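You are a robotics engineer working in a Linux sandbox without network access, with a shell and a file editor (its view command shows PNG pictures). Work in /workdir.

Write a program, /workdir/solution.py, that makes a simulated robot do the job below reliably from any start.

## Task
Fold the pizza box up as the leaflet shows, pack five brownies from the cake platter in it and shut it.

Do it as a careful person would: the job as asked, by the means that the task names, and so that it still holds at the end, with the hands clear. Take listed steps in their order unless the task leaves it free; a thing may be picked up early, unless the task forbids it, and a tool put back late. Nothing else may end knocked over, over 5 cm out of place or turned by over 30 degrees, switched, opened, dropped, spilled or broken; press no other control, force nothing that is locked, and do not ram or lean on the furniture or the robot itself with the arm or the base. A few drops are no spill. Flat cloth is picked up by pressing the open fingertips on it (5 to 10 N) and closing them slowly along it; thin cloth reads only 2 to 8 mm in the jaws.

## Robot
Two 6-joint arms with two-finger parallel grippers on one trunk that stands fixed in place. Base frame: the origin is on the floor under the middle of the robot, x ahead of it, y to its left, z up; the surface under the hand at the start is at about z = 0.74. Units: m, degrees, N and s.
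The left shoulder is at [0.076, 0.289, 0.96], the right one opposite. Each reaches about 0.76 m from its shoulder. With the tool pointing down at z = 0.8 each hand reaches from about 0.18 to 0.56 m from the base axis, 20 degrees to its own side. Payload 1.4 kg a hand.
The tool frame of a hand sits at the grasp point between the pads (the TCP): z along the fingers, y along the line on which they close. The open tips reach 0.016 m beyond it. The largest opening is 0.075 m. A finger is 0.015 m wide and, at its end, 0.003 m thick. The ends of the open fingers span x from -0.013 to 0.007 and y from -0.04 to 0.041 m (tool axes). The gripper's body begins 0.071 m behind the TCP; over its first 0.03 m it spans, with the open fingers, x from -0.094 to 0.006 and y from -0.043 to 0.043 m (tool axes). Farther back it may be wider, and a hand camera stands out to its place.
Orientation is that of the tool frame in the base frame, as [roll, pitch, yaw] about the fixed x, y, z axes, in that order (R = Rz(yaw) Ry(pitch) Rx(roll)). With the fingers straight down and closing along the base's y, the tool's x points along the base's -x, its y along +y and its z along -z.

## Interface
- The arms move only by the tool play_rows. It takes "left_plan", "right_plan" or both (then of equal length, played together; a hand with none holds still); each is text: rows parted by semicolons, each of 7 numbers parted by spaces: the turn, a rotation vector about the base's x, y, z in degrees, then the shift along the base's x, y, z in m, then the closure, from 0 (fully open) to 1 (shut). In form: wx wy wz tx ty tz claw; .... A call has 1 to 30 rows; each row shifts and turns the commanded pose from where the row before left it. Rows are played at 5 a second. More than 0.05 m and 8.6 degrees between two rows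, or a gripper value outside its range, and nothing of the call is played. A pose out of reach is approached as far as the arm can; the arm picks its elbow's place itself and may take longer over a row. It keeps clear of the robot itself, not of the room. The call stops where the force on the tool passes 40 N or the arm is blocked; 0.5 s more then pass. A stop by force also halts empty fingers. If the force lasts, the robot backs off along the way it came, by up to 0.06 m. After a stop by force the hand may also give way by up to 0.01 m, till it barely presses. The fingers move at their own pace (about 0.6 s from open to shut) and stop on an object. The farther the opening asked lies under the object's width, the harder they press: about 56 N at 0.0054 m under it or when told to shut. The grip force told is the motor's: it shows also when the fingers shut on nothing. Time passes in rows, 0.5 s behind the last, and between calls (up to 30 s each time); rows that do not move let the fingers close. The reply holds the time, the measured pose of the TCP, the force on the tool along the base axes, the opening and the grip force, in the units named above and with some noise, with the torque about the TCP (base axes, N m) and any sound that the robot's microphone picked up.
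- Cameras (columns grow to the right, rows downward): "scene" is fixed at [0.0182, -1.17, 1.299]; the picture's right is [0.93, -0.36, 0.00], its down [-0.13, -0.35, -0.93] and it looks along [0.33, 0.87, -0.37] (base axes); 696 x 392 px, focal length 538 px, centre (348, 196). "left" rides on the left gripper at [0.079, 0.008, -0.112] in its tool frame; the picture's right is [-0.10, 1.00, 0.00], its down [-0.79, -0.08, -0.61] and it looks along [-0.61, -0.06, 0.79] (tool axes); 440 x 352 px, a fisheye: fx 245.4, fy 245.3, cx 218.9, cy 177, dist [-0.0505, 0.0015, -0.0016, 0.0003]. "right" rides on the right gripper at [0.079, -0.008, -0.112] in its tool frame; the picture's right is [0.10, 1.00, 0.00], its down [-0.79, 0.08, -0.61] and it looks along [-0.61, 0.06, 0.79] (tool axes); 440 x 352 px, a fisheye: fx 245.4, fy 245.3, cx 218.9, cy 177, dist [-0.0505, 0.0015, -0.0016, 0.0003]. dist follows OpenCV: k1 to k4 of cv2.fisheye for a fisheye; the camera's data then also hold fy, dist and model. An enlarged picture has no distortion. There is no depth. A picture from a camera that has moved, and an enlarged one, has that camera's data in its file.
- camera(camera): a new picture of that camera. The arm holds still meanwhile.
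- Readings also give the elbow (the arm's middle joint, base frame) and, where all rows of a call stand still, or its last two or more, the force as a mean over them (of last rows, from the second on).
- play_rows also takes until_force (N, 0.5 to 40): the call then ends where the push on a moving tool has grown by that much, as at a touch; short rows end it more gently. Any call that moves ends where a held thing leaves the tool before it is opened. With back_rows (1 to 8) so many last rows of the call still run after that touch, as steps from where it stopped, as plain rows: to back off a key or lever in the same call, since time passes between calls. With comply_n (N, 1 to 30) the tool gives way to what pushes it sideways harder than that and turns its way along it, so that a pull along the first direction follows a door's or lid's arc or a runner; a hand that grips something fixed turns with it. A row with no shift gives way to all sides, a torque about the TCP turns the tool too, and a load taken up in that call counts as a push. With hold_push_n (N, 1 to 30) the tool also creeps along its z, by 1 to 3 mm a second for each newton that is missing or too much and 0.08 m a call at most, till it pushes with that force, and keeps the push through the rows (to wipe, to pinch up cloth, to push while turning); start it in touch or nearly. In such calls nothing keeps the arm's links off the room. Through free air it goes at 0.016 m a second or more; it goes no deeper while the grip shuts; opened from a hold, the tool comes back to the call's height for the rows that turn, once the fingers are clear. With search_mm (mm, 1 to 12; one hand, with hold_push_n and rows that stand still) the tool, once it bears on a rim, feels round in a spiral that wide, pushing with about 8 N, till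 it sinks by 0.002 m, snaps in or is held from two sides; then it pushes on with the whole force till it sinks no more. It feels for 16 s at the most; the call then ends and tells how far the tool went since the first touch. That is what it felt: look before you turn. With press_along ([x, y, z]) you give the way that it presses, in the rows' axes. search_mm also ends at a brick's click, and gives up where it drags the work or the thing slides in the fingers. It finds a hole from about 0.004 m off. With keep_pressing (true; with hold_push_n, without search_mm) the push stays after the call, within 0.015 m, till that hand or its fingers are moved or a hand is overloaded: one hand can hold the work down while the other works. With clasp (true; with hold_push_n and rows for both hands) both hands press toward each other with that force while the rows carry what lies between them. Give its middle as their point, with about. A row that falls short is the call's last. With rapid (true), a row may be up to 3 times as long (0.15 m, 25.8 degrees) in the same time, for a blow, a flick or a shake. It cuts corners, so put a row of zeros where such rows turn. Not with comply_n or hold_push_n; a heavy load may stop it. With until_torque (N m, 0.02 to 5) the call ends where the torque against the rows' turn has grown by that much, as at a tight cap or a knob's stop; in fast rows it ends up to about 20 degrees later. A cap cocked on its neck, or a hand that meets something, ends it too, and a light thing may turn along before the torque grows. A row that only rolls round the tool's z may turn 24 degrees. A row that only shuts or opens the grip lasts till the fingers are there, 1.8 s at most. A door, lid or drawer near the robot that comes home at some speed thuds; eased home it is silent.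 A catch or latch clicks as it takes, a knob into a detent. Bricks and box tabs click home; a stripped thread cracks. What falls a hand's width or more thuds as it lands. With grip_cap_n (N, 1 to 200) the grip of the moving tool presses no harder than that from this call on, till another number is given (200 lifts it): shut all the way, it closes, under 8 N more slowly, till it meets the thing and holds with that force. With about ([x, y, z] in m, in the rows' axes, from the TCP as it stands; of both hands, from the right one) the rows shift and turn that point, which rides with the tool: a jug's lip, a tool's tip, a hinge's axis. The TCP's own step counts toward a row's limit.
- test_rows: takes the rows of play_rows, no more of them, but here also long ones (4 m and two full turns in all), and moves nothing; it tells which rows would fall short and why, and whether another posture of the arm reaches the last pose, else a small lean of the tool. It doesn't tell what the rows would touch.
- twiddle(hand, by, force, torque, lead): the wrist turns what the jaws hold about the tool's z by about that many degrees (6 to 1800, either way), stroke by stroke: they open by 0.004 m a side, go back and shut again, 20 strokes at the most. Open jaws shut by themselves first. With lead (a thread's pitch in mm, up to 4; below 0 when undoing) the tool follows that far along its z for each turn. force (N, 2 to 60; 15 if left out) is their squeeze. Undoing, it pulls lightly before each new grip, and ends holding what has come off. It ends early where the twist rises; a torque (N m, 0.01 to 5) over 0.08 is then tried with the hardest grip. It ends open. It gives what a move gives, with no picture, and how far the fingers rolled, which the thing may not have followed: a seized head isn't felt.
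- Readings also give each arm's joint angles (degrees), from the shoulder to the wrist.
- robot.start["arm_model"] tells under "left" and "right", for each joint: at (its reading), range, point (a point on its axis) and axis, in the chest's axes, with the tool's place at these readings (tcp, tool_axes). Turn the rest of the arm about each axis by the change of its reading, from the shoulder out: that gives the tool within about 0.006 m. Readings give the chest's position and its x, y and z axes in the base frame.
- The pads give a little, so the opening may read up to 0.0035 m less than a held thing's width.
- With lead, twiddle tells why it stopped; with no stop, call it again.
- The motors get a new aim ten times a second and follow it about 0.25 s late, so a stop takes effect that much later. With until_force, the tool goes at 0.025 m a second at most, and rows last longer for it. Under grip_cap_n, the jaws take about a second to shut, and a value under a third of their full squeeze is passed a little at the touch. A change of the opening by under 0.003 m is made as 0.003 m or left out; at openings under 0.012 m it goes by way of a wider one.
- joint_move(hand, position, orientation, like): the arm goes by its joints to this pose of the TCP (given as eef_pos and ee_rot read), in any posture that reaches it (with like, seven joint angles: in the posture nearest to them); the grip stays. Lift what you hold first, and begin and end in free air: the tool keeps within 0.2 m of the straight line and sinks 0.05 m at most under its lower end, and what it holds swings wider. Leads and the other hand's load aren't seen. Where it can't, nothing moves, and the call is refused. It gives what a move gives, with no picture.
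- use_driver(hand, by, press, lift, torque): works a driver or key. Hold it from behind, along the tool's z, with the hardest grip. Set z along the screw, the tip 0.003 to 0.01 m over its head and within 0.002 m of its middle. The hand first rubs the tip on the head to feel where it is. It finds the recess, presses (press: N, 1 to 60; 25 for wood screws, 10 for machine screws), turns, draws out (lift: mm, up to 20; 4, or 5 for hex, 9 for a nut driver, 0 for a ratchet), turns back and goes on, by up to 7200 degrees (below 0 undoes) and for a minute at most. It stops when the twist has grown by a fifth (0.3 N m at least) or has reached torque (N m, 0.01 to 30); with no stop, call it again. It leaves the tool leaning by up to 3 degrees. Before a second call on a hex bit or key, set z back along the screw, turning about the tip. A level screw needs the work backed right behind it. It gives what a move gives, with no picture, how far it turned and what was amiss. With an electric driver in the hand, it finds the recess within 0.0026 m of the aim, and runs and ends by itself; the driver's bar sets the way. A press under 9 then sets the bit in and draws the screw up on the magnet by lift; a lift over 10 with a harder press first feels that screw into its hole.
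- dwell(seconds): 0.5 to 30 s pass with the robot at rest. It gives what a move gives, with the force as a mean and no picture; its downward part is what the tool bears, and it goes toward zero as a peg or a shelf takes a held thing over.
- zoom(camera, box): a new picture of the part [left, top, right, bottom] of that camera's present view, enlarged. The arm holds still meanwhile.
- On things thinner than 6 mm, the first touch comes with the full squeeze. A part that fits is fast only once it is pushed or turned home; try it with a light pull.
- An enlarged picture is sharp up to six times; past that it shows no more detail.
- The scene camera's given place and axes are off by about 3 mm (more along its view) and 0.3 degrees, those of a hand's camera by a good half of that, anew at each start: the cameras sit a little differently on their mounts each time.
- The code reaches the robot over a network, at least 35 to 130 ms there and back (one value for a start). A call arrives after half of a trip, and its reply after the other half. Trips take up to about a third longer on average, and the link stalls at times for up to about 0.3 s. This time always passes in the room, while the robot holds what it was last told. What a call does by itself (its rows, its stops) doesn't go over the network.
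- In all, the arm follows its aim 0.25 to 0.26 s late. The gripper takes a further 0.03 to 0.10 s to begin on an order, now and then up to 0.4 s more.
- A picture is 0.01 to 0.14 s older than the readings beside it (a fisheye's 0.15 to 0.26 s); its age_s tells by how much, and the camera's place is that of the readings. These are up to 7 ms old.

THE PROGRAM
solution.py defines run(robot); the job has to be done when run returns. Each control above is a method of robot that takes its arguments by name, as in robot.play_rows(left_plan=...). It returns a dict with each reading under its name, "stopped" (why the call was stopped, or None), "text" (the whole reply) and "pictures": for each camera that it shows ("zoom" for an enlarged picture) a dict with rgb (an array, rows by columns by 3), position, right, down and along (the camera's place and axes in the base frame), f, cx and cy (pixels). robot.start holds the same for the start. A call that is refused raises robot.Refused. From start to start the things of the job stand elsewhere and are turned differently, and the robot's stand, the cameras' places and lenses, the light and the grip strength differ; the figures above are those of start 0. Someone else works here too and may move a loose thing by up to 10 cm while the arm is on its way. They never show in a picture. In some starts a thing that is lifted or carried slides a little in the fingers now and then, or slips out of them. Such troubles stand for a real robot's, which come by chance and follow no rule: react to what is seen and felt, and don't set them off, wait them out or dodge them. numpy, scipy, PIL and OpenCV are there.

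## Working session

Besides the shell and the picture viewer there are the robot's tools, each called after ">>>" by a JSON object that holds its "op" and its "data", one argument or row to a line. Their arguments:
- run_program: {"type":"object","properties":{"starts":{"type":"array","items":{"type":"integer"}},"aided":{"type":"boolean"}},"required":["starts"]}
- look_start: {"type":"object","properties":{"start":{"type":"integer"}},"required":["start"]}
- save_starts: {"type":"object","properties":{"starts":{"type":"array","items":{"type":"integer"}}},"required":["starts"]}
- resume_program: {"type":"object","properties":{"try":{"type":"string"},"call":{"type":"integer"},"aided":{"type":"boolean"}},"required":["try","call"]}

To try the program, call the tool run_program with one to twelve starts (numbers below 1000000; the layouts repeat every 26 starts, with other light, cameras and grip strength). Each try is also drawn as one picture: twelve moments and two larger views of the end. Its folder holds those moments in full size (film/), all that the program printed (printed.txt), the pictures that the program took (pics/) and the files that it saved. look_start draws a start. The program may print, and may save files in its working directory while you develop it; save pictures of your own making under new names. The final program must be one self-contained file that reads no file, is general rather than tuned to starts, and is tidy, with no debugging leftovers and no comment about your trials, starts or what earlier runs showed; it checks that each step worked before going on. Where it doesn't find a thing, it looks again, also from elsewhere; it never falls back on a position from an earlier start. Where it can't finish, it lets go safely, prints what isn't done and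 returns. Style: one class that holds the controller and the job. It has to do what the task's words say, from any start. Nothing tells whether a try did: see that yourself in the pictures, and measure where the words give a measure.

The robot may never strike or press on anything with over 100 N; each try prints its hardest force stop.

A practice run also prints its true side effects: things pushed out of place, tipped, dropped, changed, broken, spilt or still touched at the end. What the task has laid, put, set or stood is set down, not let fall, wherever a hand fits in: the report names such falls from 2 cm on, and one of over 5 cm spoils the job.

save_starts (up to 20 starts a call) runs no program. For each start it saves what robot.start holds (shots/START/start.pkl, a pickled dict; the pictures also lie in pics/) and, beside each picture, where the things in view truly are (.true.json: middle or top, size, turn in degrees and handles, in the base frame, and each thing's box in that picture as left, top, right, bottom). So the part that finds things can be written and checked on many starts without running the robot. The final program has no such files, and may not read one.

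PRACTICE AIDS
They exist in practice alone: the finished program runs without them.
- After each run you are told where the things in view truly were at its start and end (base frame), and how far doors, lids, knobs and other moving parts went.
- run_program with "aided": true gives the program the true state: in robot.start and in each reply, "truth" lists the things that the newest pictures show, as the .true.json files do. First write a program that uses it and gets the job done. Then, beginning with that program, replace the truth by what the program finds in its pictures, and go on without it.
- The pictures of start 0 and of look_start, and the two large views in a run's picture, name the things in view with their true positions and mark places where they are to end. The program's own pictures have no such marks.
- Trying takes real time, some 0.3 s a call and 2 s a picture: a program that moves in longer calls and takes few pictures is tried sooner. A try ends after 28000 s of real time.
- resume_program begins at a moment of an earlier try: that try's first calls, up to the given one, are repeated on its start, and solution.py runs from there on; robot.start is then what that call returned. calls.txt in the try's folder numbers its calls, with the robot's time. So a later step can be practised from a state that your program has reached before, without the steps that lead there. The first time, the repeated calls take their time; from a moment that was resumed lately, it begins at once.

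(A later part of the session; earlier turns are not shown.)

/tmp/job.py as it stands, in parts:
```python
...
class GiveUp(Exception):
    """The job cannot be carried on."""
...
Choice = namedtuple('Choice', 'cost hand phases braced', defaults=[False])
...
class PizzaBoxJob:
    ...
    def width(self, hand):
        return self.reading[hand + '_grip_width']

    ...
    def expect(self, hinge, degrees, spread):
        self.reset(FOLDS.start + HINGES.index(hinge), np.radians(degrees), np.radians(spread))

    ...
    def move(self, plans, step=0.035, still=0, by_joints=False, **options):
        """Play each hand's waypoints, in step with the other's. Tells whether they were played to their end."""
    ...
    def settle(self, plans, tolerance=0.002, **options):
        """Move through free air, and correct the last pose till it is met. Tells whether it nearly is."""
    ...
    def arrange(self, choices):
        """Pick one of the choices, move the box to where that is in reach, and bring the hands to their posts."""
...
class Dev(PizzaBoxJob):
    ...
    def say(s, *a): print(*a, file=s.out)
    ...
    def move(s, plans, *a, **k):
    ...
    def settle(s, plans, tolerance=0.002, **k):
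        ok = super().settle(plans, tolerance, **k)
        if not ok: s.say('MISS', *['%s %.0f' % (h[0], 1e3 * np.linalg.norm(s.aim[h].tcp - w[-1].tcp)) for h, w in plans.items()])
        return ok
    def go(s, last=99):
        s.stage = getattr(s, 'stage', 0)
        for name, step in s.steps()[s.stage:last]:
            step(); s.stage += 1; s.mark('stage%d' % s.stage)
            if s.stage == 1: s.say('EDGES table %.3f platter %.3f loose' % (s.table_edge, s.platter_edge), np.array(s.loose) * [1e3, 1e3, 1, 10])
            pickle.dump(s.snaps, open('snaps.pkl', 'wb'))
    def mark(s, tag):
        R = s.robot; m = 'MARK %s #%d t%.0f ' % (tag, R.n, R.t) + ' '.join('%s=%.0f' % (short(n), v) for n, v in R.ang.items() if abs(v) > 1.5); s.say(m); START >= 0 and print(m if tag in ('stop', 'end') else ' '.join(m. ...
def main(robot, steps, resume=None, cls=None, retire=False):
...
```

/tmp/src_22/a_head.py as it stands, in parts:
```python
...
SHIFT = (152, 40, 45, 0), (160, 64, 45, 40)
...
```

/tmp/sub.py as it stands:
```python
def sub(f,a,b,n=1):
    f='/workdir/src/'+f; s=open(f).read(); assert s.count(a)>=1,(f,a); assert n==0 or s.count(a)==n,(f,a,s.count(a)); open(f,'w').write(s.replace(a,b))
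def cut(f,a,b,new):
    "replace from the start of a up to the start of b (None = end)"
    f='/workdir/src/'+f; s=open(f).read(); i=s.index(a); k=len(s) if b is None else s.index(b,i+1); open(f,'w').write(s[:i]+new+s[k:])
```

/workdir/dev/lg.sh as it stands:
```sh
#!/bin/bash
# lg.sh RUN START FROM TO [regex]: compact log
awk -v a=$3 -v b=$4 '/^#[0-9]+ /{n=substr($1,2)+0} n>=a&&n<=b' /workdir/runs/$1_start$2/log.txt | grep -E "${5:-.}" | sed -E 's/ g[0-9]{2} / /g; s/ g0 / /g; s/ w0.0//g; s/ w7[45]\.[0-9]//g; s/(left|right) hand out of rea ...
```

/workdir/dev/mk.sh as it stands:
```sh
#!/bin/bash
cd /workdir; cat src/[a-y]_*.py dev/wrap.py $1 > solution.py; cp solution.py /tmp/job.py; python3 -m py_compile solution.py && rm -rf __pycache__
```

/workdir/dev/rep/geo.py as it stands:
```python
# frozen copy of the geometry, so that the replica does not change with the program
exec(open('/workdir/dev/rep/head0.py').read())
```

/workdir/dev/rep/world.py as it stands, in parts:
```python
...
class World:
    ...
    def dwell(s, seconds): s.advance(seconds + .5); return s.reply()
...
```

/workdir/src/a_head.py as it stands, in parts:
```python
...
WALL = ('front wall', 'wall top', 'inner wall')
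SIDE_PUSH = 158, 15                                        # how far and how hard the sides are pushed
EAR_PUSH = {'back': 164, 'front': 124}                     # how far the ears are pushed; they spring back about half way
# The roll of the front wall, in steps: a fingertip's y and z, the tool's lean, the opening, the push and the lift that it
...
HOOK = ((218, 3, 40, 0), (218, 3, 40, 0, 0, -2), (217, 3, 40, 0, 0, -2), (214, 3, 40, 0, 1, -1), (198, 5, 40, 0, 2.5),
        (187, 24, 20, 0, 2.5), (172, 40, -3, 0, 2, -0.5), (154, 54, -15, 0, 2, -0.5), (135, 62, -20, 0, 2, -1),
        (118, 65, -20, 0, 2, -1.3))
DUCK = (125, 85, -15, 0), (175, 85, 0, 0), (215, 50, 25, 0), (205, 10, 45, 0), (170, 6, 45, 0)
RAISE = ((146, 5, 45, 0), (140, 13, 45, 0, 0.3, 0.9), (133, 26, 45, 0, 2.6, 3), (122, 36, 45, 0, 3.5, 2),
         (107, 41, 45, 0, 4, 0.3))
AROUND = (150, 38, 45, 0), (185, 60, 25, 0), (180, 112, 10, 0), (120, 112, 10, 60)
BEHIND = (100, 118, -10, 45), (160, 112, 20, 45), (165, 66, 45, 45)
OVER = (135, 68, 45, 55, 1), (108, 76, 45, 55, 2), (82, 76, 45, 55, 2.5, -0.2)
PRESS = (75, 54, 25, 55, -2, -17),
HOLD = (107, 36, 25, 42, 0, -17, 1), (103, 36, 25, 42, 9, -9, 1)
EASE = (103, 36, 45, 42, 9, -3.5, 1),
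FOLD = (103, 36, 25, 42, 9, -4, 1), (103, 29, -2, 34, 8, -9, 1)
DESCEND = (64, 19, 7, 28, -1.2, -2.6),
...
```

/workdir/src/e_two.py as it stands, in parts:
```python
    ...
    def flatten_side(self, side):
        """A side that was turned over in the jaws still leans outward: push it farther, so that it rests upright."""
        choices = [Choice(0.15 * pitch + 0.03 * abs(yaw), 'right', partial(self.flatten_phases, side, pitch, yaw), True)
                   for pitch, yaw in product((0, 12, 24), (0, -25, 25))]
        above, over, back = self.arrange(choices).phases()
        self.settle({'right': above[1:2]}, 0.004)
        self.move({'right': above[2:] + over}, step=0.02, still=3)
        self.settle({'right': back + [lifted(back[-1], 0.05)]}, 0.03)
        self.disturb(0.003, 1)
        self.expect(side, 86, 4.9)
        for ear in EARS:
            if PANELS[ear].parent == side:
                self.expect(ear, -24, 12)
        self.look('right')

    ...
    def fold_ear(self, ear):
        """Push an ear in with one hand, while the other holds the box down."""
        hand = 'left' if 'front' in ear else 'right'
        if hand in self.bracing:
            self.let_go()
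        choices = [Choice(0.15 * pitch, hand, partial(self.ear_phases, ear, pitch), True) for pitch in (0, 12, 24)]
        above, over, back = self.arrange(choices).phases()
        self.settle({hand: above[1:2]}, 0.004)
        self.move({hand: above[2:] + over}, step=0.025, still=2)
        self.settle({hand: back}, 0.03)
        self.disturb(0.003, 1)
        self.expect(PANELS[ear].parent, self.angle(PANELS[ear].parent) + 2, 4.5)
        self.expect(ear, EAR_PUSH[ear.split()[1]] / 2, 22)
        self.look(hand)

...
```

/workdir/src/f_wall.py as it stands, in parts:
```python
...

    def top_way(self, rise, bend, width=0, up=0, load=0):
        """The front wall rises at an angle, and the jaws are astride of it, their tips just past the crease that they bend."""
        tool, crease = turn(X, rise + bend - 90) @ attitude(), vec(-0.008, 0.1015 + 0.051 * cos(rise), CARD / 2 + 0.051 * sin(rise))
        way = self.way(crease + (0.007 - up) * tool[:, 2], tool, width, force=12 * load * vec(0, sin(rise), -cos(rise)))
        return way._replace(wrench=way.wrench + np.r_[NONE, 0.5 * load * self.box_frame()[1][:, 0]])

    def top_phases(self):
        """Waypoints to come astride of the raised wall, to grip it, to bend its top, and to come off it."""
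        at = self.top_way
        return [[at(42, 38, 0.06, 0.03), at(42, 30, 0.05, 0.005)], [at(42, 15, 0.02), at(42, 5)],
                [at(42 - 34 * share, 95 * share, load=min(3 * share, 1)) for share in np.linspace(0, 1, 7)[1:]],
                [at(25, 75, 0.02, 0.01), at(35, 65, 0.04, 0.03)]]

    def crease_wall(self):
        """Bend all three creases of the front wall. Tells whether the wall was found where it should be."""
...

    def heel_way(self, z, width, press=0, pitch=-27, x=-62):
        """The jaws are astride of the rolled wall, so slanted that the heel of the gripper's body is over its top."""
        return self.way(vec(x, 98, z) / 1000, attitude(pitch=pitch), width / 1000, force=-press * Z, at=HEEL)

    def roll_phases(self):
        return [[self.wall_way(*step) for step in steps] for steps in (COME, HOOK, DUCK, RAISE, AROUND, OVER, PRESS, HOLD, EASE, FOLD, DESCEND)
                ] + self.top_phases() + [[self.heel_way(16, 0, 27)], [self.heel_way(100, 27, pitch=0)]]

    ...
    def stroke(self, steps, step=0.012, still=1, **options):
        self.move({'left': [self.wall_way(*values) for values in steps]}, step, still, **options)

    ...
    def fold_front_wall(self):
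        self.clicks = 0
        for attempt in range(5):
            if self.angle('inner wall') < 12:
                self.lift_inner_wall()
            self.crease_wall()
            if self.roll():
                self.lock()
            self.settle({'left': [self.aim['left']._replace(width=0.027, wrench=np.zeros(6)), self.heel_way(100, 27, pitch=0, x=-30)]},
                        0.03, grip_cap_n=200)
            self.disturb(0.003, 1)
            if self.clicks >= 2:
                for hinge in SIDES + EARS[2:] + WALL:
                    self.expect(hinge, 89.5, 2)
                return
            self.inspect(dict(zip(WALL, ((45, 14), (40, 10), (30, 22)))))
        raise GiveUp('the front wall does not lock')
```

```bash
cd /workdir; W=150 dev/lg.sh 077 2 0 136 'flatten.*=|MISS|MARK|stopped|OOR|FAIL';W=150 dev/lg.sh 077 2 137 400
```

```text
#100 flatten_s fS=153 fBE=-48 fFE=-48 |r 69,-41,20 F3,0,20 
#101 flatten_s fS=85 fBE=-31 fFE=-30 |r 121,-40,84 F-0,-1,-2 
#106 flatten_s nS=153 nFE=-48 nBE=-48 |r -69,-39,21 F-3,-0,24 
#107 flatten_s nS=84 nFE=-33 nBE=-33 |r -124,-39,88 F-0,-0,-2 
MARK stage3 #108 nFE=-33 nS=84 nBE=-33 fS=85 fFE=-30 fBE=-31
#137 fold_ear SEE l ok 0.89 199 est 377,0,-0.6 fS~82(79)±1 fFE~66(64)±2 fBE~92(88)±3 nS~81(85)±1 nFE~68(67)±3 nBE~93(88)±4
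MARK stage4 #137 nFE=67 nS=85 nBE=88 fS=79 fFE=64 fBE=88
#138 let_go |r -17,-83,103 F0,-1,-1 
PLAN arrange s11 - l inner wall -0.022 [0. 0. 0.]
#139 park |r -71,-451,223 F-0,-1,-1 
#140 arrange |l -25,154,87 w66.5 F-1,-0,1 
#141 arrange SEE l ok 0.90 137 est 377,1,-0.8 fS~82(79)±1 fFE~66(64)±3 fBE~92(88)±3 nS~84(85)±1 nFE~68(67)±4 nBE~94(88)±5
#142 pinch |l -24,154,13 w66.5 F-0,-1,-0 
#143 pinch |l -24,154,12 w66.5 F1,-0,-1 
#144 pinch |l -21,153,15 w66.5 F1,-0,0 
#145 pinch |l -24,157,1 w66.5 F-0,-1,15 
#146 pinch |l -24,157,2 w66.5 F1,-4,25 
#147 pinch B365,6,0.0 |l -25,159,2 w51.8 g5 F1,-1,24 
#148 pinch IW=42 WT=3 fFE=62 |l -26,160,7 w45.1 F0,4,22 
#149 pinch IW=17 WT=-0 |l -23,153,88 w67.2 F0,-1,0 
#150 pinch SEE l ok 0.95 139 est 376,3,-0.8 IW~16(17)±2 fS~81(79)±1 fFE~67(62)±3 fBE~92(88)±3 nS~84(85)±1 nFE~67(67)±4 nBE~94(88)±5
MARK pinched #150 nFE=67 nS=85 IW=17 nBE=88 fS=79 fFE=62 fBE=88
PLAN arrange s12 - l
#151 arrange |l -10,223,60 F-1,-0,1 
#152 arrange SEE l ok 0.73 135 est 377,2,-0.7 IW~15(17)±1 fS~81(79)±1 fFE~67(62)±3 fBE~92(88)±3 nS~84(85)±0 nFE~67(67)±4 nBE~94(88)±5
#153 brace |r -14,-77,25 F1,0,1 
#154 brace |r -16,-79,4 F-0,0,22 
#155 brace SEE l ok 0.76 137 est 377,1,-0.7 IW~15(17)±1 fS~81(79)±1 fFE~67(62)±3 fBE~92(88)±3 nS~85(85)±1 nFE~67(67)±4 nBE~95(88)±5
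#156 crease_wa |l -10,219,10 F-1,-0,1 
#157 stroke B365,5,0.0 IW=92 WT=13 FW=25 nS=82 |l -13,125,62 F-2,4,1 
#158 stroke IW=45 WT=-1 FW=6 |l -6,171,7 F1,-0,-1 
#159 stroke B366,1,0.0 WT=1 FW=70 nFE=83 fFE=82 nS=74 |l -7,111,36 F0,4,-1 
#160 stroke FW=32 nFE=67 fFE=64 |l -10,121,111 w59.8 F-1,1,0 
#161 crease_wa |l -7,115,41 w50.0 F0,0,1 
#162 crease_wa WT=-1 IW=19 FW=34 |l -8,137,28 w3.5 F0,1,1 
#163 crease_wa IW=44 WT=62 FW=-0 |l -7,148,3 w4.6 F0,-1,14 
#164 crease_wa WT=30 FW=12 |l -7,120,48 w39.5 F1,-0,-1 
#165 stroke |l -8,166,64 w45.5 F-0,-0,0 
MARK creased #165 nFE=67 nS=74 FW=12 WT=30 IW=44 nBE=88 fS=79 fFE=64 fBE=88
#166 stroke IW=48 WT=47 FW=38 fFE=66 |l -7,94,79 w55.6 g1 F0,9,6 
#167 stroke WT=30 IW=44 FW=12 fFE=64 |l -24,114,11 w55.3 F-1,-1,6 
#168 stroke WT=38 FW=28 |l -26,116,12 w29.4 g4 F-1,8,3 
#169 roll WT=50 IW=34 FW=34 |l -24,120,18 w19.9 F1,2,8 
#170 roll WT=55 IW=23 FW=36 |l -24,121,21 w16.8 F-0,3,10 
MARK roll #170 nFE=67 nS=74 FW=36 WT=55 IW=23 nBE=88 fS=79 fFE=64 fBE=88
#171 fold_fron IW=42 WT=30 FW=20 |l -27,89,96 w26.9 F-0,-0,-1 
GIVEUP first roll failed
MARK end #171 nFE=67 nS=73 FW=20 WT=30 IW=42 nBE=88 fS=79 fFE=64 fBE=88
```

```bash
cd /workdir; cat > /tmp/x1.py <<'EOF'
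def steps(j):
    for side, trials in (('far side', ((0, .035), (0, .004), (20, .035), (20, .004))), ('near side', ((25, .004), (0, .035)))):
        j.expect(side, 76, 2)
        choices = [Choice(0.15 * pitch + 0.03 * abs(yaw), 'right', partial(j.flatten_phases, side, pitch, yaw), True) for pitch, yaw in product((0, 12, 24), (0, -25, 25))]
        above, over, back = j.arrange(choices).phases()
        j.settle({'right': above[1:2]}, 0.004)
        for hold, step in trials:
            j.move({'right': above[2:] + over}, step=0.02, still=3); a = j.robot.ang[side]
            if hold: j.robot.dwell(seconds=hold); j.move({'right': over[-1:]})
            b = j.robot.ang[side]
            j.move({'right': back}, step=step, still=2)
            j.say('REST', side, hold, step, a, b, j.robot.ang[side]); print(side, hold, step, a, b, j.robot.ang[side], end='; ')
        j.settle({'right': above[:1]}, 0.03)
def run(robot): main(robot, steps, '068')
EOF
dev/mk.sh /tmp/x1.py
```

```text
(no output)
```

>>> {"op": "resume_program", "data": {
  "try": "068_start2",
  "call": 92,
  "aided": true
}}

```text
start 2: the program ran to its end; ended at 293 s after 33 calls; force stops 0; side effects: bake box is still touched; picture: runs/078_start2/film.png
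truly, at the start (base frame, m): pizza box middle [0.351, -0.021, 0.741], turned 173.0 degrees; brownie middle [0.563, -0.164, 0.757], turned -88.0 degrees; pizza box inside top [0.351, -0.023, 0.743], turned 173.0 degrees; brownie middle [0.562, 0.069, 0.757], turned -87.0 degrees; brownie middle [0.562, -0.086, 0.757], turned -91.0 degrees; brownie middle [0.562, -0.241, 0.757], turned -87.0 degrees; brownie middle [0.561, -0.009, 0.757], turned -92.0 degrees; pizza box right front ear middle [0.246, 0.12, 0.741], turned to -0.0 degrees (shut 90.0, open 0.0); pizza box right side middle [0.23, -0.006, 0.741], turned to 0.0 degrees (shut 90.0, open 0.0); pizza box front wall middle [0.367, 0.105, 0.741], turned to -0.0 degrees (shut 90.0, open 0.0); pizza box lid flap middle [0.305, -0.385, 0.741], turned to 0.0 degrees (shut 90.0, open 0.0); pizza box wall top middle [0.371, 0.134, 0.741], turned to -0.0 degrees (shut 90.0, open 0.0); pizza box inner wall middle [0.374, 0.162, 0.741], turned to 0.0 degrees (shut 90.0, open 0.0); pizza box right back ear middle [0.214, -0.132, 0.741], turned to 0.0 degrees (shut 90.0, open 0.0); pizza box back wall middle [0.335, -0.148, 0.741], turned to -0.0 degrees (shut 90.0, open 0.0); pizza box right lid wing middle [0.208, -0.258, 0.741], turned to 0.0 degrees (shut 90.0, open 0.0)
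truly, at the end (base frame, m): pizza box middle [0.365, 0.002, 0.741], turned 180.0 degrees; brownie middle [0.563, -0.164, 0.757], turned -88.0 degrees; pizza box inside top [0.365, 0.0, 0.743], turned 180.0 degrees; brownie middle [0.562, 0.069, 0.757], turned -87.0 degrees; brownie middle [0.562, -0.086, 0.757], turned -91.0 degrees; brownie middle [0.562, -0.241, 0.757], turned -87.0 degrees; brownie middle [0.561, -0.009, 0.757], turned -92.0 degrees; pizza box front wall middle [0.366, 0.129, 0.742], turned to 0.8 degrees (shut 90.0, open 0.0); pizza box wall top middle [0.366, 0.158, 0.742], turned to 0.2 degrees (shut 90.0, open 0.0); pizza box inner wall middle [0.366, 0.187, 0.743], turned to 0.0 degrees (shut 90.0, open 0.0); pizza box right front ear middle [0.251, 0.122, 0.769], turned to -45.3 degrees (shut 90.0, open 0.0); pizza box right side middle [0.271, 0.003, 0.767], turned to 96.6 degrees (shut 90.0, open 0.0); pizza box right back ear middle [0.251, -0.116, 0.769], turned to -45.3 degrees (shut 90.0, open 0.0); pizza box left front ear middle [0.479, 0.122, 0.769], turned to -41.1 degrees (shut 90.0, open 0.0); pizza box left side middle [0.459, 0.002, 0.767], turned to 95.8 degrees (shut 90.0, open 0.0); pizza box back wall middle [0.364, -0.125, 0.742], turned to 0.0 degrees (shut 90.0, open 0.0)
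truly, parts that move: pizza box right front ear turns from 90 (shut) to 0 (open) degrees: -0 at the start, -78.9 to -0 on the way, -45.3 at the end; pizza box right side turns from 90 (shut) to 0 (open) degrees: 0 at the start, 0 to 161.3 on the way, 96.6 at the end; pizza box front wall turns from 90 (shut) to 0 (open) degrees: -0 at the start, -0 to 0.9 on the way, 0.8 at the end; pizza box lid flap turns from 90 (shut) to 0 (open) degrees: 0 at the start, 0 to 0 on the way, 0 at the end; pizza box wall top turns from 90 (shut) to 0 (open) degrees: -0 at the start, -0 to 0.2 on the way, 0.2 at the end; pizza box inner wall turns from 90 (shut) to 0 (open) degrees: 0 at the start, 0 to 0.1 on the way, 0 at the end; pizza box right back ear turns from 90 (shut) to 0 (open) degrees: 0 at the start, -78.9 to 0 on the way, -45.3 at the end; pizza box back wall turns from 90 (shut) to 0 (open) degrees: -0 at the start, -0.1 to -0 on the way, 0 at the end
far side 0 0.035 155.8 155.8 85.1; far side 0 0.004 159.9 159.9 93.2; far side 20 0.035 159.7 159.9 95.6; far side 20 0.004 160.0 160.1 95.8; near side 25 0.004 153.8 161.1 96.5; near side 0 0.035 161.3 161.3 96.6; MARK end #125 t293 nFE=-45 nS=97 nBE=-45 fS=96 fFE=-41 fBE=-44;
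```

```bash
cd /workdir; for f in runs/0[4-7]*_start*/log.txt; do a=$(grep -o ' IW=[0-9]*' $f | cut -d= -f2 | sort -n | tail -1); b=$(grep -o ' WT=[0-9]*' $f | cut -d= -f2 | sort -n | tail -1); [ -n "$a" ] && [ "$a" -gt 85 ] && echo -n "$(echo $f | cut -d/ -f2 | sed s/_start/./) IW$a WT$b; "; done; echo; grep -n "limit\|range" dev/rep/world.py | head -12; grep -n -i "hinge\|plast\|yield" dev/rep/world.py | head -30
```

```text
041.1 IW97 WT34; 043.1 IW124 WT54; 044.1 IW122 WT60; 046.1 IW104 WT89; 047.1 IW114 WT73; 048.1 IW107 WT89; 049.1 IW93 WT91; 050.1 IW93 WT89; 051.1 IW96 WT87; 052.1 IW95 WT87; 053.1 IW95 WT86; 054.0 IW111 WT88; 054.13 IW136 WT87; 054.4 IW110 WT89; 054.9 IW122 WT87; 059.10 IW127 WT29; 059.11 IW116 WT15; 059.16 IW94 WT49; 059.17 IW95 WT36; 059.3 IW155 WT26; 059.5 IW101 WT16; 059.7 IW87 WT51; 059.8 IW103 WT15; 060.12 IW109 WT89; 060.18 IW117 WT78; 060.19 IW113 WT88; 060.21 IW155 WT25; 060.3 IW122 WT61; 060.5 IW115 WT78; 061.5 IW113 WT80; 068.13 IW117 WT74; 068.18 IW155 WT49; 068.2 IW154 WT26; 068.21 IW112 WT79; 068.23 IW114 WT87; 077.2 IW92 WT62; 
36:            head = '<body name="%s" pos="%s"><joint name="%s" axis="%s" damping="%g" armature="%g" range="%s" solreflimit="0.006 1" solimplimit="0.99 0.999 0.01" solimpfriction="0.99 0.999 0.001" frictionloss="0.001" stiffness="0.1"/>' % (
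46:            fingers += '<body name="%sf%d" gravcomp="1">%s<joint name="%sf%d" type="slide" axis="0 %d 0" range="0 0.0375" armature="0.3" damping="25" solreflimit="0.004 1" solimplimit="0.99 0.999 0.001"/>%s</body>' % (h, k, I(0.05, NONE), h, k, k, mesh(v, 'pad', '%sf%d' % (h, k)))
68:        ''.join(''.join('<position joint="%s%d" kp="%g"/>' % (h, k, STIFFNESS[k] / (1 + FLEX)) for k in range(6)) + '<position joint="%sf1" kp="41500" kv="150" forcerange="-112 112"/>' % h for h in HANDS))
82:        s.aq = {h: m.joint(h + '0').qposadr[0] + np.arange(6) for h in HANDS}; s.av = {h: m.joint(h + '0').dofadr[0] + np.arange(6) for h in HANDS}
84:        s.fq = {h: [m.joint('%sf%d' % (h, k)).qposadr[0] for k in (1, -1)] for h in HANDS}; s.act = {h: 7 * i + np.arange(6) for i, h in enumerate(HANDS)}
113:        return T + [dict(name=TRUE[h], now=a) for h, a in s.angles().items()] + [dict(name='brownie', centre=s.d.body('b%d' % i).xpos.copy(), yaw=0) for i in range(5)]
131:        for _ in range(round(T / 0.02)):
138:                s.wnow[h] = min(max(s.wnow[h] + min(max((s.wgoal[h] if s.wgoal[h] > 1e-4 or w > .005 else -.0003) - s.wnow[h], -v), 0.0028), w - 0.0056), w + 0.0056); d.ctrl[a] = s.wnow[h] / 2; m.actuator_forcerange[a, 0] = -2 * s.cap[h] * (1.15 if s.cap[h] < 18 else 1)
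166:        if len(bad): return 'joint %d at its limit' % (bad[0] + 1)
186:        for i in range(n):
206:                    for _ in range(8):
216:                    s.advance(0.5); return s.reply('in row %d the force on the %s hand passed its limit (%.0f N)' % (i + 1, h, F), text)
4:TRUE = {n: 'pizza box ' + n.replace('far', 'left').replace('near', 'right').replace('wing', 'lid wing').replace('flap', 'lid flap') for n in HINGES}
26:        p = PANELS[name]; o = p.outline[:, :2] - p.hinge[:2]; s0, s1 = P['slot']
37:                name, f(p.hinge - PANELS[p.parent].hinge), name, f(np.cross(p.outward, Z)), P['damp'] * L / .2, P['arm'] * (4 if name.split()[-1] in ('ear', 'wing') else 1.5), '-1.5 1.6' if name == 'wall top' else '-2.5 3.05')
80:        s.hj = np.array([m.joint(h).id for h in HINGES]); s.hq, s.hv = m.jnt_qposadr[s.hj], m.jnt_dofadr[s.hj]
81:        s.M = np.array([(LENGTH.get(h) or LENGTH[h.split()[-1]]) * (P['ear'] if 'ear' in h.split() else P['fw'] if h == 'front wall' else P['side'] if 'side' in h else 1) for h in HINGES]) * P['moment']; s.rest = np.zeros(len(HINGES)); s.peak = np.zeros(len(HINGES))
98:            i = HINGES.index(k); r, a = v if np.ndim(v) else (v - 3 * (v > 30), v); s.rest[i] = np.radians(r); s.d.qpos[s.hq[i]] = np.radians(a)
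99:        s.hinges(); mujoco.mj_forward(s.m, s.d)
105:    def angles(s): return dict(zip(HINGES, np.degrees(s.d.qpos[s.hq])))
123:    def hinges(s):
141:            s.hinges(); mujoco.mj_step(m, d, n); s.t += 0.02
159:                if any(any({n, h + 'f1'} == set(c) for c in C) and any({n, h + 'f-1'} == set(c) for c in C) for n in HINGES): r[h + '_grip_width'] = .0021
```

```bash
cd /workdir; W=150 dev/lg.sh 068 2 0 400 | grep -A32 "MARK stage4" | grep -v SEE | head -30;  W=150 dev/lg.sh 060 21 0 400 | grep -B12 -A6 "IW=15[0-9]" | grep -v SEE | head -24
```

```text
MARK stage4 #183 nFE=66 nS=73 nBE=83 fS=66 fFE=66 fBE=88
#184 let_go |r -13,-79,106 F0,1,-1 
PLAN arrange s12 - l inner wall -0.022 [0. 0. 0.]
#185 park |r -73,-459,226 F1,-0,-0 
#186 arrange |l -23,139,88 F-1,-0,-1 
#188 pinch |l -20,137,15 F1,-0,0 
#189 pinch |l -22,140,3 F0,0,16 
#190 pinch |l -22,140,3 F1,-4,23 
#191 pinch B365,13,0.0 |l -22,142,4 w68.3 g6 F0,-1,23 
#192 pinch B365,12,0.0 IW=30 WT=17 |l -24,143,7 w58.8 g8 F1,4,22 
#193 pinch IW=10 WT=2 |l -20,138,88 F0,-1,0 
PLAN arrange s12 - l
#195 arrange |l -7,223,61 F-0,1,0 
#197 brace |r -13,-75,29 F-1,-1,0 
#198 brace |r -15,-78,5 F-0,1,22 
#200 roll |l -9,221,11 F-2,-0,1 
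#201 stroke FW=4 IW=45 WT=5 |l -10,119,63 F-1,1,0 
#202 stroke IW=38 |l -7,171,6 F-0,1,0 
#203 stroke WT=8 FW=76 nFE=84 fFE=83 nS=68 |l -7,111,37 F0,3,-2 
#204 stroke FW=36 nFE=66 fFE=66 |l -7,163,60 w40.3 F-1,-0,-1 
#205 stroke WT=11 IW=49 FW=81 nFE=86 fFE=86 |l -7,80,79 w55.3 F1,2,0 
#206 stroke IW=62 FW=96 nFE=115 fFE=118 nS=73 |l -6,59,65 w56.3 g6 F-1,-4,16 
#207 stroke WT=14 IW=63 nFE=118 fFE=120 nS=74 |l -9,56,62 w44.4 F-1,11,12 
#208 stroke B365,11,0.0 WT=10 IW=47 nFE=121 fFE=118 |l -8,65,71 w42.7 g2 F0,6,4 
#209 stroke WT=19 IW=75 FW=109 nFE=160 fFE=162 nS=62 |l -9,50,45 w35.0 g3 F-2,6,13 
#210 stroke IW=154 FW=41 nFE=91 fBE=89 fFE=91 nS=61 |l -10,102,14 w53.6 F2,-3,4 
#211 stroke IW=116 FW=64 WT=9 nFE=131 fFE=133 |l -19,66,26 w43.0 g6 F0,6,-4 
#212 stroke B366,11,0.0 tilt3 FW=45 WT=8 BW=3 nFE=101 fFE=102 |l -19,74,47 w43.4 g9 F0,5,-2 
#213 stroke B366,10,0.0 IW=129 FW=86 WT=-1 BW=0 nFE=152 fBE=85 fFE=154 |l -20,60,11 w39.5 F-3,8,2 
#184 roll |l -13,219,9 F-2,-0,0 
#185 roll |l -9,220,10 F-1,-0,-0 
#186 stroke FW=83 |l -7,107,63 F1,1,1 
#187 stroke FW=61 |l -9,170,9 F0,0,0 
#188 stroke IW=43 FW=94 nFE=101 fFE=101 |l -9,99,50 F1,3,-1 
#189 stroke FW=61 nFE=96 fFE=96 |l -10,157,67 w40.3 F-0,-1,-1 
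#190 stroke IW=45 FW=88 |l -10,77,81 w55.4 F1,1,-0 
#191 stroke WT=10 IW=71 FW=95 nFE=118 fFE=117 nS=74 |l -11,64,59 w56.5 g5 F0,-6,14 
#192 stroke WT=14 IW=68 FW=96 nFE=122 fFE=120 nS=76 |l -12,60,57 w42.2 g2 F-0,10,7 
#193 stroke WT=6 IW=48 FW=101 nFE=143 fFE=138 nS=73 |l -12,65,69 w42.2 g1 F-0,5,1 
#194 stroke B384,3,1.0 WT=12 IW=74 FW=114 nFE=156 fFE=158 nS=56 |l -10,49,42 w34.4 g6 F-1,6,13 
#195 stroke IW=78 nFE=157 |l -8,56,43 w29.8 g5 F-0,-1,12 
#196 seat WT=24 IW=155 FW=88 nFE=116 fFE=116 nS=60 |l -9,99,35 w5.5 F0,1,12 
#197 seat WT=25 FW=90 nFE=107 fFE=106 |l -11,99,33 w5.3 F-1,-1,28 
#198 seat FW=87 nFE=104 fFE=104 |l -8,99,34 w5.7 F-0,-1,12 
#199 seat FW=94 nFE=110 fFE=110 nS=61 |l -7,97,3 w5.9 F0,-3,20 
#200 seat B384,4,1.0 FW=88 nFE=105 fFE=105 |l -8,99,4 w5.5 F1,-3,-3 
#201 seat FW=93 nFE=109 fFE=109 |l -7,98,3 w5.5 F-0,-2,21 
#202 stroke FW=71 IW=154 WT=19 nFE=113 fFE=113 |l -8,90,2 w26.2 F2,-0,-1 
#203 roll IW=90 WT=12 FW=58 nFE=102 fFE=102 |l -9,87,100 w26.2 F0,1,-0 
MARK roll #203 nBE=86 nFE=102 nS=61 FW=58 WT=12 IW=90 fFE=102 fS=70 fBE=86
#204 let_go |r -18,-77,102 F-0,-0,-0 
#205 park fS=61 |r -77,-447,225 F0,1,-2 
#206 inspect |l -36,123,151 w72.7 F1,-0,-1 
```

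```bash
cd /workdir; sed -n '/^COME/,/^MOVED_BY/p' /tmp/src_22/a_head.py; sed -n '/def roll(/,/def lock/p' /tmp/src_22/f_wall.py; sed -n 120,130p dev/rep/world.py; sed -n 5,12p dev/rep/world.py
```

```text
COME = (222, 60, 40, 0), (220, 10, 40, 0)
HOOK = ((218, 3, 40, 0), (218, 3, 40, 0, 0, -2), (217, 3, 40, 0, 0, -2), (214, 3, 40, 0, 1, -1), (198, 5, 40, 0, 2.5),
        (187, 24, 20, 0, 2.5), (172, 40, -3, 0, 2, -0.5), (154, 54, -15, 0, 2, -0.5), (135, 62, -20, 0, 2, -1),
        (118, 65, -20, 0, 2, -1.3))
DUCK = (125, 85, -15, 0), (175, 85, 0, 0), (215, 50, 25, 0), (205, 10, 45, 0), (170, 6, 45, 0)
RAISE = ((146, 5, 45, 0), (140, 13, 45, 0, 0.3, 0.9), (133, 26, 45, 0, 2.6, 3), (122, 36, 45, 0, 3.5, 2),
         (107, 41, 45, 0, 4, 0.3))
SHIFT = (152, 40, 45, 0), (160, 64, 45, 40)
OVER = (135, 68, 45, 55, 1), (108, 76, 45, 55, 2), (82, 76, 45, 55, 2.5, -0.2)
PRESS = (75, 54, 25, 55, -2, -17),
HOLD = (107, 36, 25, 42, 0, -17, 1), (103, 36, 25, 42, 9, -9, 1)
EASE = (103, 36, 45, 42, 9, -3.5, 1),
FOLD = (103, 36, 25, 42, 9, -4, 1), (103, 29, -2, 34, 8, -9, 1)
DESCEND = (64, 19, 7, 28, -1.2, -2.6),
MOVED_BY = np.array([[hangs_on(name, hinge) for hinge in HINGES] for name in NAMES])
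    def roll(self):
        """Roll the front wall over the ears. Tells whether its two layers have met."""
        self.settle({'left': self.arrange([Choice(0, 'left', self.roll_phases, True)]).phases()[0]}, 0.002)
        self.stroke(HOOK, still=0)                         # get under the inner wall and crease it
        self.stroke(DUCK, 0.025, 0)
        self.stroke(RAISE)                                 # get under the front wall and stand it up
        self.stroke(SHIFT, 0.02, 0)
        self.stroke(OVER, 0.008)                           # lay the inner wall on the ears
        for _ in range(3):
            self.stroke(PRESS, 0.008)                      # pressed down, the ears stand the sides upright
            self.stroke(HOLD)                              # the outer finger pins them there with the front wall
            self.stroke(EASE)                              # relieved, the ears spring back against it
            self.stroke(FOLD)
            if self.inner_tip()[2] < 44:
                break
        self.stroke(DESCEND, 0.008)
        self.move({'left': [self.wall_way(80, 22, 2, 22, -1, -6), self.wall_way(92, 22, 2, 12, -2, -8)._replace(width=0)]},
                  step=0.008, still=4, grip_cap_n=20)
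        if 0.012 < self.width('left') < 0.022:
            self.move({'left': [self.aim['left']]}, still=4, grip_cap_n=35)
        return self.width('left') < 0.016

    def lock(self):
            mujoco.mj_contactForce(s.m, s.d, i, F); k = tuple(sorted(s.m.geom(g).name or s.m.body(s.m.geom_bodyid[g]).name for g in c.geom)); out[k] = out.get(k, 0) + F[0]
        return {k: v for k, v in out.items() if v > least}
    # ---- dynamics
    def hinges(s):
        th, k = s.d.qpos[s.hq], s.P['keep']; e0 = np.radians(15); e = e0 + np.abs(s.rest) * (1 - k) / k
        over = th - s.rest; ex = np.sign(over) * np.maximum(np.abs(over) - e, 0)
        s.rest += ex * np.where(ex * s.rest >= 0, k, 1); e = e0 + np.abs(s.rest) * (1 - k) / k; s.peak = np.maximum(s.peak, th)
        M = s.M * (0.85 + s.P["hard"] * ((np.abs(s.rest) + e) / 1.57 - .6)) * (1 - s.P['soft'] * (1 - np.exp(-np.degrees(np.abs(s.rest)) / s.P['r0'])))
        s.m.jnt_stiffness[s.hj] = M / e; s.m.qpos_spring[s.hq] = s.rest; s.m.dof_frictionloss[s.hv] = s.P['band'] * M
    def advance(s, T):
        m, d = s.m, s.d; n = round(0.02 / s.P['dt'])
LENGTH = {'front wall': .196, 'wall top': .188, 'inner wall': .188, 'back wall': .194, 'lid': .187, 'flap': .176, 'side': .198, 'ear': .047, 'wing': .18}
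P0 = dict(density=0.75, moment=1.25, keep=0.58, band=0.11, damp=0.012, mu_table=0.55, mu_pad=1.1, mu_card=0.72, dt=0.002, imp=0.998, tc=0.006,
          impratio=10, arm_fric=1.15, err=1.0, arm=4e-5, ear=1.3, side=1.4, noslip=0, cham=0.0, hard=0.02, soft=0.33, r0=30, fw=0.97, slot=(0.0905, 0.0968))
def f(a): return ' '.join('%.6g' % v for v in np.ravel(a))
def prism(o, z0=-CARD / 2, z1=CARD / 2): return np.r_[np.c_[o[:, :2], [z0] * len(o)], np.c_[o[:, :2], [z1] * len(o)]]
def rect(x0, x1, y0, y1): return np.array([(x0, y0), (x1, y0), (x1, y1), (x0, y1)])
def layout(n):
    d = '/workdir/shots/%d' % (n % 26); s = pickle.load(open(d + '/start.pkl', 'rb'))
```

```bash
cd /workdir; cat > /tmp/p.py <<'EOF'
exec(open('/tmp/sub.py').read())
cut('f_wall.py', '    def top_way(', '    def heel_way(', '')
sub('f_wall.py', "RAISE, AROUND, OVER, PRESS, HOLD, EASE, FOLD, DESCEND)\n                ] + self.top_phases() + [[", "RAISE, SHIFT, OVER, PRESS, HOLD, EASE, FOLD, DESCEND)\n                ] + [[")
sub('f_wall.py', """        self.stroke(OVER, 0.008)  """, """        self.settle({'left': self.arrange([Choice(0, 'left', self.roll_phases, True)]).phases()[0]}, 0.002)
        self.stroke(HOOK, still=0)                         # get under the inner wall and crease it
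        self.stroke(DUCK, 0.025, 0)
        self.stroke(RAISE, still=SET)                      # get under the front wall and stand it up
        self.stroke(SHIFT, 0.02, 0)
        self.stroke(OVER, 0.008)  """)
sub('f_wall.py', "            self.crease_wall()\n", "")
cut('a_head.py', 'AROUND =', 'OVER =', 'SHIFT = (152, 40, 45, 0), (160, 64, 45, 40)\n')
sub('a_head.py', "SIDE_PUSH = 158, 15 ", "SET = 25                                                   # rows that a crease is held for, so that it takes a set\nSIDE_PUSH = 158, 13 ")
sub('a_head.py', "'front': 124}", "'front': 128}")
sub('e_two.py', "self.move({'right': above[2:] + over}, step=0.02, still=3)", "self.move({'right': above[2:] + over}, step=0.02, still=SET)")
sub('e_two.py', "self.move({hand: above[2:] + over}, step=0.025, still=2)", "self.move({hand: above[2:] + over}, step=0.025, still=SET if 'front' in ear else 2)")
sub('e_two.py', "self.expect(side, 86, 4.9)", "self.expect(side, 92, 4)")
sub('e_two.py', "self.expect(ear, -24, 12)", "self.expect(ear, -32, 12)")
EOF
python3 /tmp/p.py; cat > /tmp/x2.py <<'EOF'
class Exp(Dev):
    def FINGERTIP(s, h): return -s.width(h) / 2 * Y * (h == 'left' and s.stage == 4)
    def roll(s):
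        r = super().roll(); s.mark('roll'); return r
    def inspect(s, *a): raise GiveUp('first roll failed')
def run(robot): main(robot, lambda j: j.go(5), '068', cls=Exp)
EOF
dev/mk.sh /tmp/x2.py
```

```text
(no output)
```

>>> {"op": "resume_program", "data": {
  "try": "068_start2",
  "call": 92,
  "aided": true
}}

```text
start 2: the program ran to its end; ended at 335 s after 90 calls; force stops 0; side effects: bake box is still touched; picture: runs/079_start2/film.png
truly, at the start (base frame, m): pizza box middle [0.351, -0.021, 0.741], turned 173.0 degrees; brownie middle [0.563, -0.164, 0.757], turned -88.0 degrees; pizza box inside top [0.351, -0.023, 0.743], turned 173.0 degrees; brownie middle [0.562, 0.069, 0.757], turned -87.0 degrees; brownie middle [0.562, -0.086, 0.757], turned -91.0 degrees; brownie middle [0.562, -0.241, 0.757], turned -87.0 degrees; brownie middle [0.561, -0.009, 0.757], turned -92.0 degrees; pizza box right front ear middle [0.246, 0.12, 0.741], turned to -0.0 degrees (shut 90.0, open 0.0); pizza box right side middle [0.23, -0.006, 0.741], turned to 0.0 degrees (shut 90.0, open 0.0); pizza box front wall middle [0.367, 0.105, 0.741], turned to -0.0 degrees (shut 90.0, open 0.0); pizza box lid flap middle [0.305, -0.385, 0.741], turned to 0.0 degrees (shut 90.0, open 0.0); pizza box wall top middle [0.371, 0.134, 0.741], turned to -0.0 degrees (shut 90.0, open 0.0); pizza box inner wall middle [0.374, 0.162, 0.741], turned to 0.0 degrees (shut 90.0, open 0.0); pizza box right back ear middle [0.214, -0.132, 0.741], turned to 0.0 degrees (shut 90.0, open 0.0); pizza box back wall middle [0.335, -0.148, 0.741], turned to -0.0 degrees (shut 90.0, open 0.0); pizza box right lid wing middle [0.208, -0.258, 0.741], turned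 to 0.0 degrees (shut 90.0, open 0.0)
truly, at the end (base frame, m): pizza box middle [0.368, -0.014, 0.741], turned -177.0 degrees; brownie middle [0.563, -0.164, 0.757], turned -88.0 degrees; pizza box inside top [0.368, -0.016, 0.743], turned -177.0 degrees; brownie middle [0.562, 0.069, 0.757], turned -87.0 degrees; brownie middle [0.562, -0.086, 0.757], turned -91.0 degrees; brownie middle [0.562, -0.241, 0.757], turned -87.0 degrees; brownie middle [0.561, -0.009, 0.757], turned -92.0 degrees; pizza box back wall middle [0.375, -0.141, 0.741], turned to 0.0 degrees (shut 90.0, open 0.0); pizza box right back ear middle [0.306, -0.119, 0.766], turned to 83.6 degrees (shut 90.0, open 0.0); pizza box inner wall middle [0.362, 0.095, 0.796], turned to 79.1 degrees (shut 90.0, open 0.0); pizza box wall top middle [0.361, 0.119, 0.785], turned to 32.0 degrees (shut 90.0, open 0.0); pizza box left back ear middle [0.441, -0.11, 0.767], turned to 86.8 degrees (shut 90.0, open 0.0); pizza box right front ear middle [0.296, 0.081, 0.766], turned to 88.5 degrees (shut 90.0, open 0.0); pizza box front wall middle [0.362, 0.103, 0.762], turned to 52.1 degrees (shut 90.0, open 0.0); pizza box right side middle [0.272, -0.019, 0.767], turned to 91.7 degrees (shut 90.0, open 0.0); pizza box left front ear middle [0.429, 0.089, 0.767], turned to 88.0 degrees (shut 90.0, open 0.0)
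truly, parts that move: pizza box right front ear turns from 90 (shut) to 0 (open) degrees: -0 at the start, -76.7 to 136.1 on the way, 88.5 at the end; pizza box right side turns from 90 (shut) to 0 (open) degrees: 0 at the start, 0 to 160.4 on the way, 91.7 at the end; pizza box front wall turns from 90 (shut) to 0 (open) degrees: -0 at the start, -0.1 to 90.6 on the way, 52.1 at the end; pizza box lid flap turns from 90 (shut) to 0 (open) degrees: 0 at the start, 0 to 0.1 on the way, 0.1 at the end; pizza box wall top turns from 90 (shut) to 0 (open) degrees: -0 at the start, -1.3 to 59.3 on the way, 32 at the end; pizza box inner wall turns from 90 (shut) to 0 (open) degrees: 0 at the start, 0 to 140.4 on the way, 79.1 at the end; pizza box right back ear turns from 90 (shut) to 0 (open) degrees: 0 at the start, -76.7 to 162.5 on the way, 83.6 at the end; pizza box back wall turns from 90 (shut) to 0 (open) degrees: -0 at the start, -0.2 to 1.1 on the way, 0 at the end
stage3 #110 t186; stage4 #143 t249; roll #173 t318; GIVEUP first roll failed
MARK end #182 t335 nFE=88 nS=92 FW=52 WT=32 IW=79 nBE=84 fS=92 fFE=88 fBE=87;
```

```bash
cd /workdir; W=150 dev/lg.sh 079 2 0 142 'flatten.*=|fold_ear.*=|MISS|MARK|stopped|OOR|FAIL';W=150 dev/lg.sh 079 2 150 400 | grep -v "SEE\|PLAN\|brace"
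```

```text
#101 flatten_s fS=159 fBE=-72 fFE=-68 |r 68,-40,17 F5,-1,20 
#102 flatten_s fS=93 fBE=-39 fFE=-37 |r 120,-40,85 F-0,-1,-2 
#108 flatten_s nS=160 nBE=-77 nFE=-77 |r -70,-39,16 F-4,1,18 
#109 flatten_s nS=93 nFE=-41 nBE=-41 |r -128,-39,87 F-0,0,-1 
MARK stage3 #110 nFE=-41 nS=93 nBE=-41 fS=93 fFE=-37 fBE=-39
#114 fold_ear fBE=167 fS=83 |r 80,-54,33 F-2,-1,2 
#115 fold_ear fBE=87 |r 41,-109,104 F1,-0,-1 
#120 fold_ear B365,3,0.0 nBE=162 nS=86 |r -77,-56,30 F2,-0,-0 
#121 fold_ear nBE=84 |r -40,-112,103 F-0,1,-0 
#134 fold_ear fFE=132 |l 58,70,35 F-2,2,0 
#135 fold_ear fFE=76 |l 50,135,109 F-1,1,-1 
#141 fold_ear nFE=136 nS=92 |l -57,71,28 F1,1,1 
#142 fold_ear nFE=79 |l -51,130,106 F0,-0,-0 
#150 pinch |l -25,156,2 w66.5 F-0,-3,24 
#151 pinch B365,7,0.0 |l -25,159,3 w51.4 g7 F-0,-2,24 
#152 pinch B373,0,2.0 IW=36 WT=8 fFE=99 fS=92 |l -23,154,10 w43.4 F-3,4,25 
#153 pinch B373,-10,1.0 IW=11 WT=-1 fFE=76 |l -23,154,87 w66.8 F1,-0,-0 
#155 arrange |l -10,224,59 F1,0,0 
#160 roll |l -9,220,10 F-0,0,0 
#161 stroke IW=44 nS=89 |l -9,109,60 F-1,2,1 
#162 stroke IW=45 WT=1 FW=2 |l -7,173,6 F-0,1,0 
#164 stroke B375,-18,0.0 IW=44 FW=84 nFE=89 fFE=88 nS=84 |l -5,100,55 F-1,3,3 
#165 stroke FW=46 nFE=82 fFE=80 |l -7,159,63 w40.3 F0,-1,0 
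#166 stroke WT=3 IW=51 FW=82 nFE=88 fFE=88 |l -9,79,78 w55.3 F-1,2,0 
#167 stroke WT=11 IW=110 FW=72 nS=90 |l -8,80,51 w56.3 g4 F0,-1,17 
#168 stroke IW=116 WT=8 FW=85 nFE=90 fFE=89 nS=92 |l -12,57,37 w42.3 g4 F-0,6,1 
#169 stroke B375,-18,0.0 tilt1 WT=6 IW=106 FW=78 BW=1 |l -11,67,54 w42.3 g4 F2,2,-2 
#170 stroke B375,-18,0.0 IW=130 WT=9 FW=90 BW=0 |l -12,60,25 w33.3 g3 F-1,7,7 
#171 stroke IW=140 |l -7,68,19 w26.2 g5 F1,-2,2 
#172 roll IW=132 WT=33 |l -7,78,16 w16.4 F1,-6,5 
#173 roll IW=125 WT=52 |l -8,85,14 w10.1 F1,-7,2 
MARK roll #173 nFE=90 nS=92 FW=91 WT=52 IW=125 nBE=84 fS=92 fFE=90 fBE=87
#174 lock B369,-15,3.0 WT=46 |l -22,84,22 w12.6 g5 F5,1,6 
#175 lock WT=50 |l -22,85,21 w11.2 F5,1,4 
#176 lock IW=122 WT=55 |l -29,86,16 w10.9 g9 F6,-0,26 
#177 lock IW=121 WT=57 |l -31,88,15 w10.9 g9 F6,2,31 
#179 recover B368,-14,3.0 WT=59 |r -18,-80,4 F0,-0,20 
#179 lock |l -25,86,14 w9.5 F4,-2,3 
#180 lock IW=118 WT=53 |l -35,82,17 w14.3 F5,-0,4 
#181 lock WT=39 IW=100 FW=85 |l -61,73,37 w27.6 g1 F1,-2,0 
#182 fold_fron IW=79 WT=32 nFE=88 FW=52 fFE=88 |l -36,85,94 w27.3 F0,-1,-1 
GIVEUP first roll failed
MARK end #182 nFE=88 nS=92 FW=52 WT=32 IW=79 nBE=84 fS=92 fFE=88 fBE=87
```

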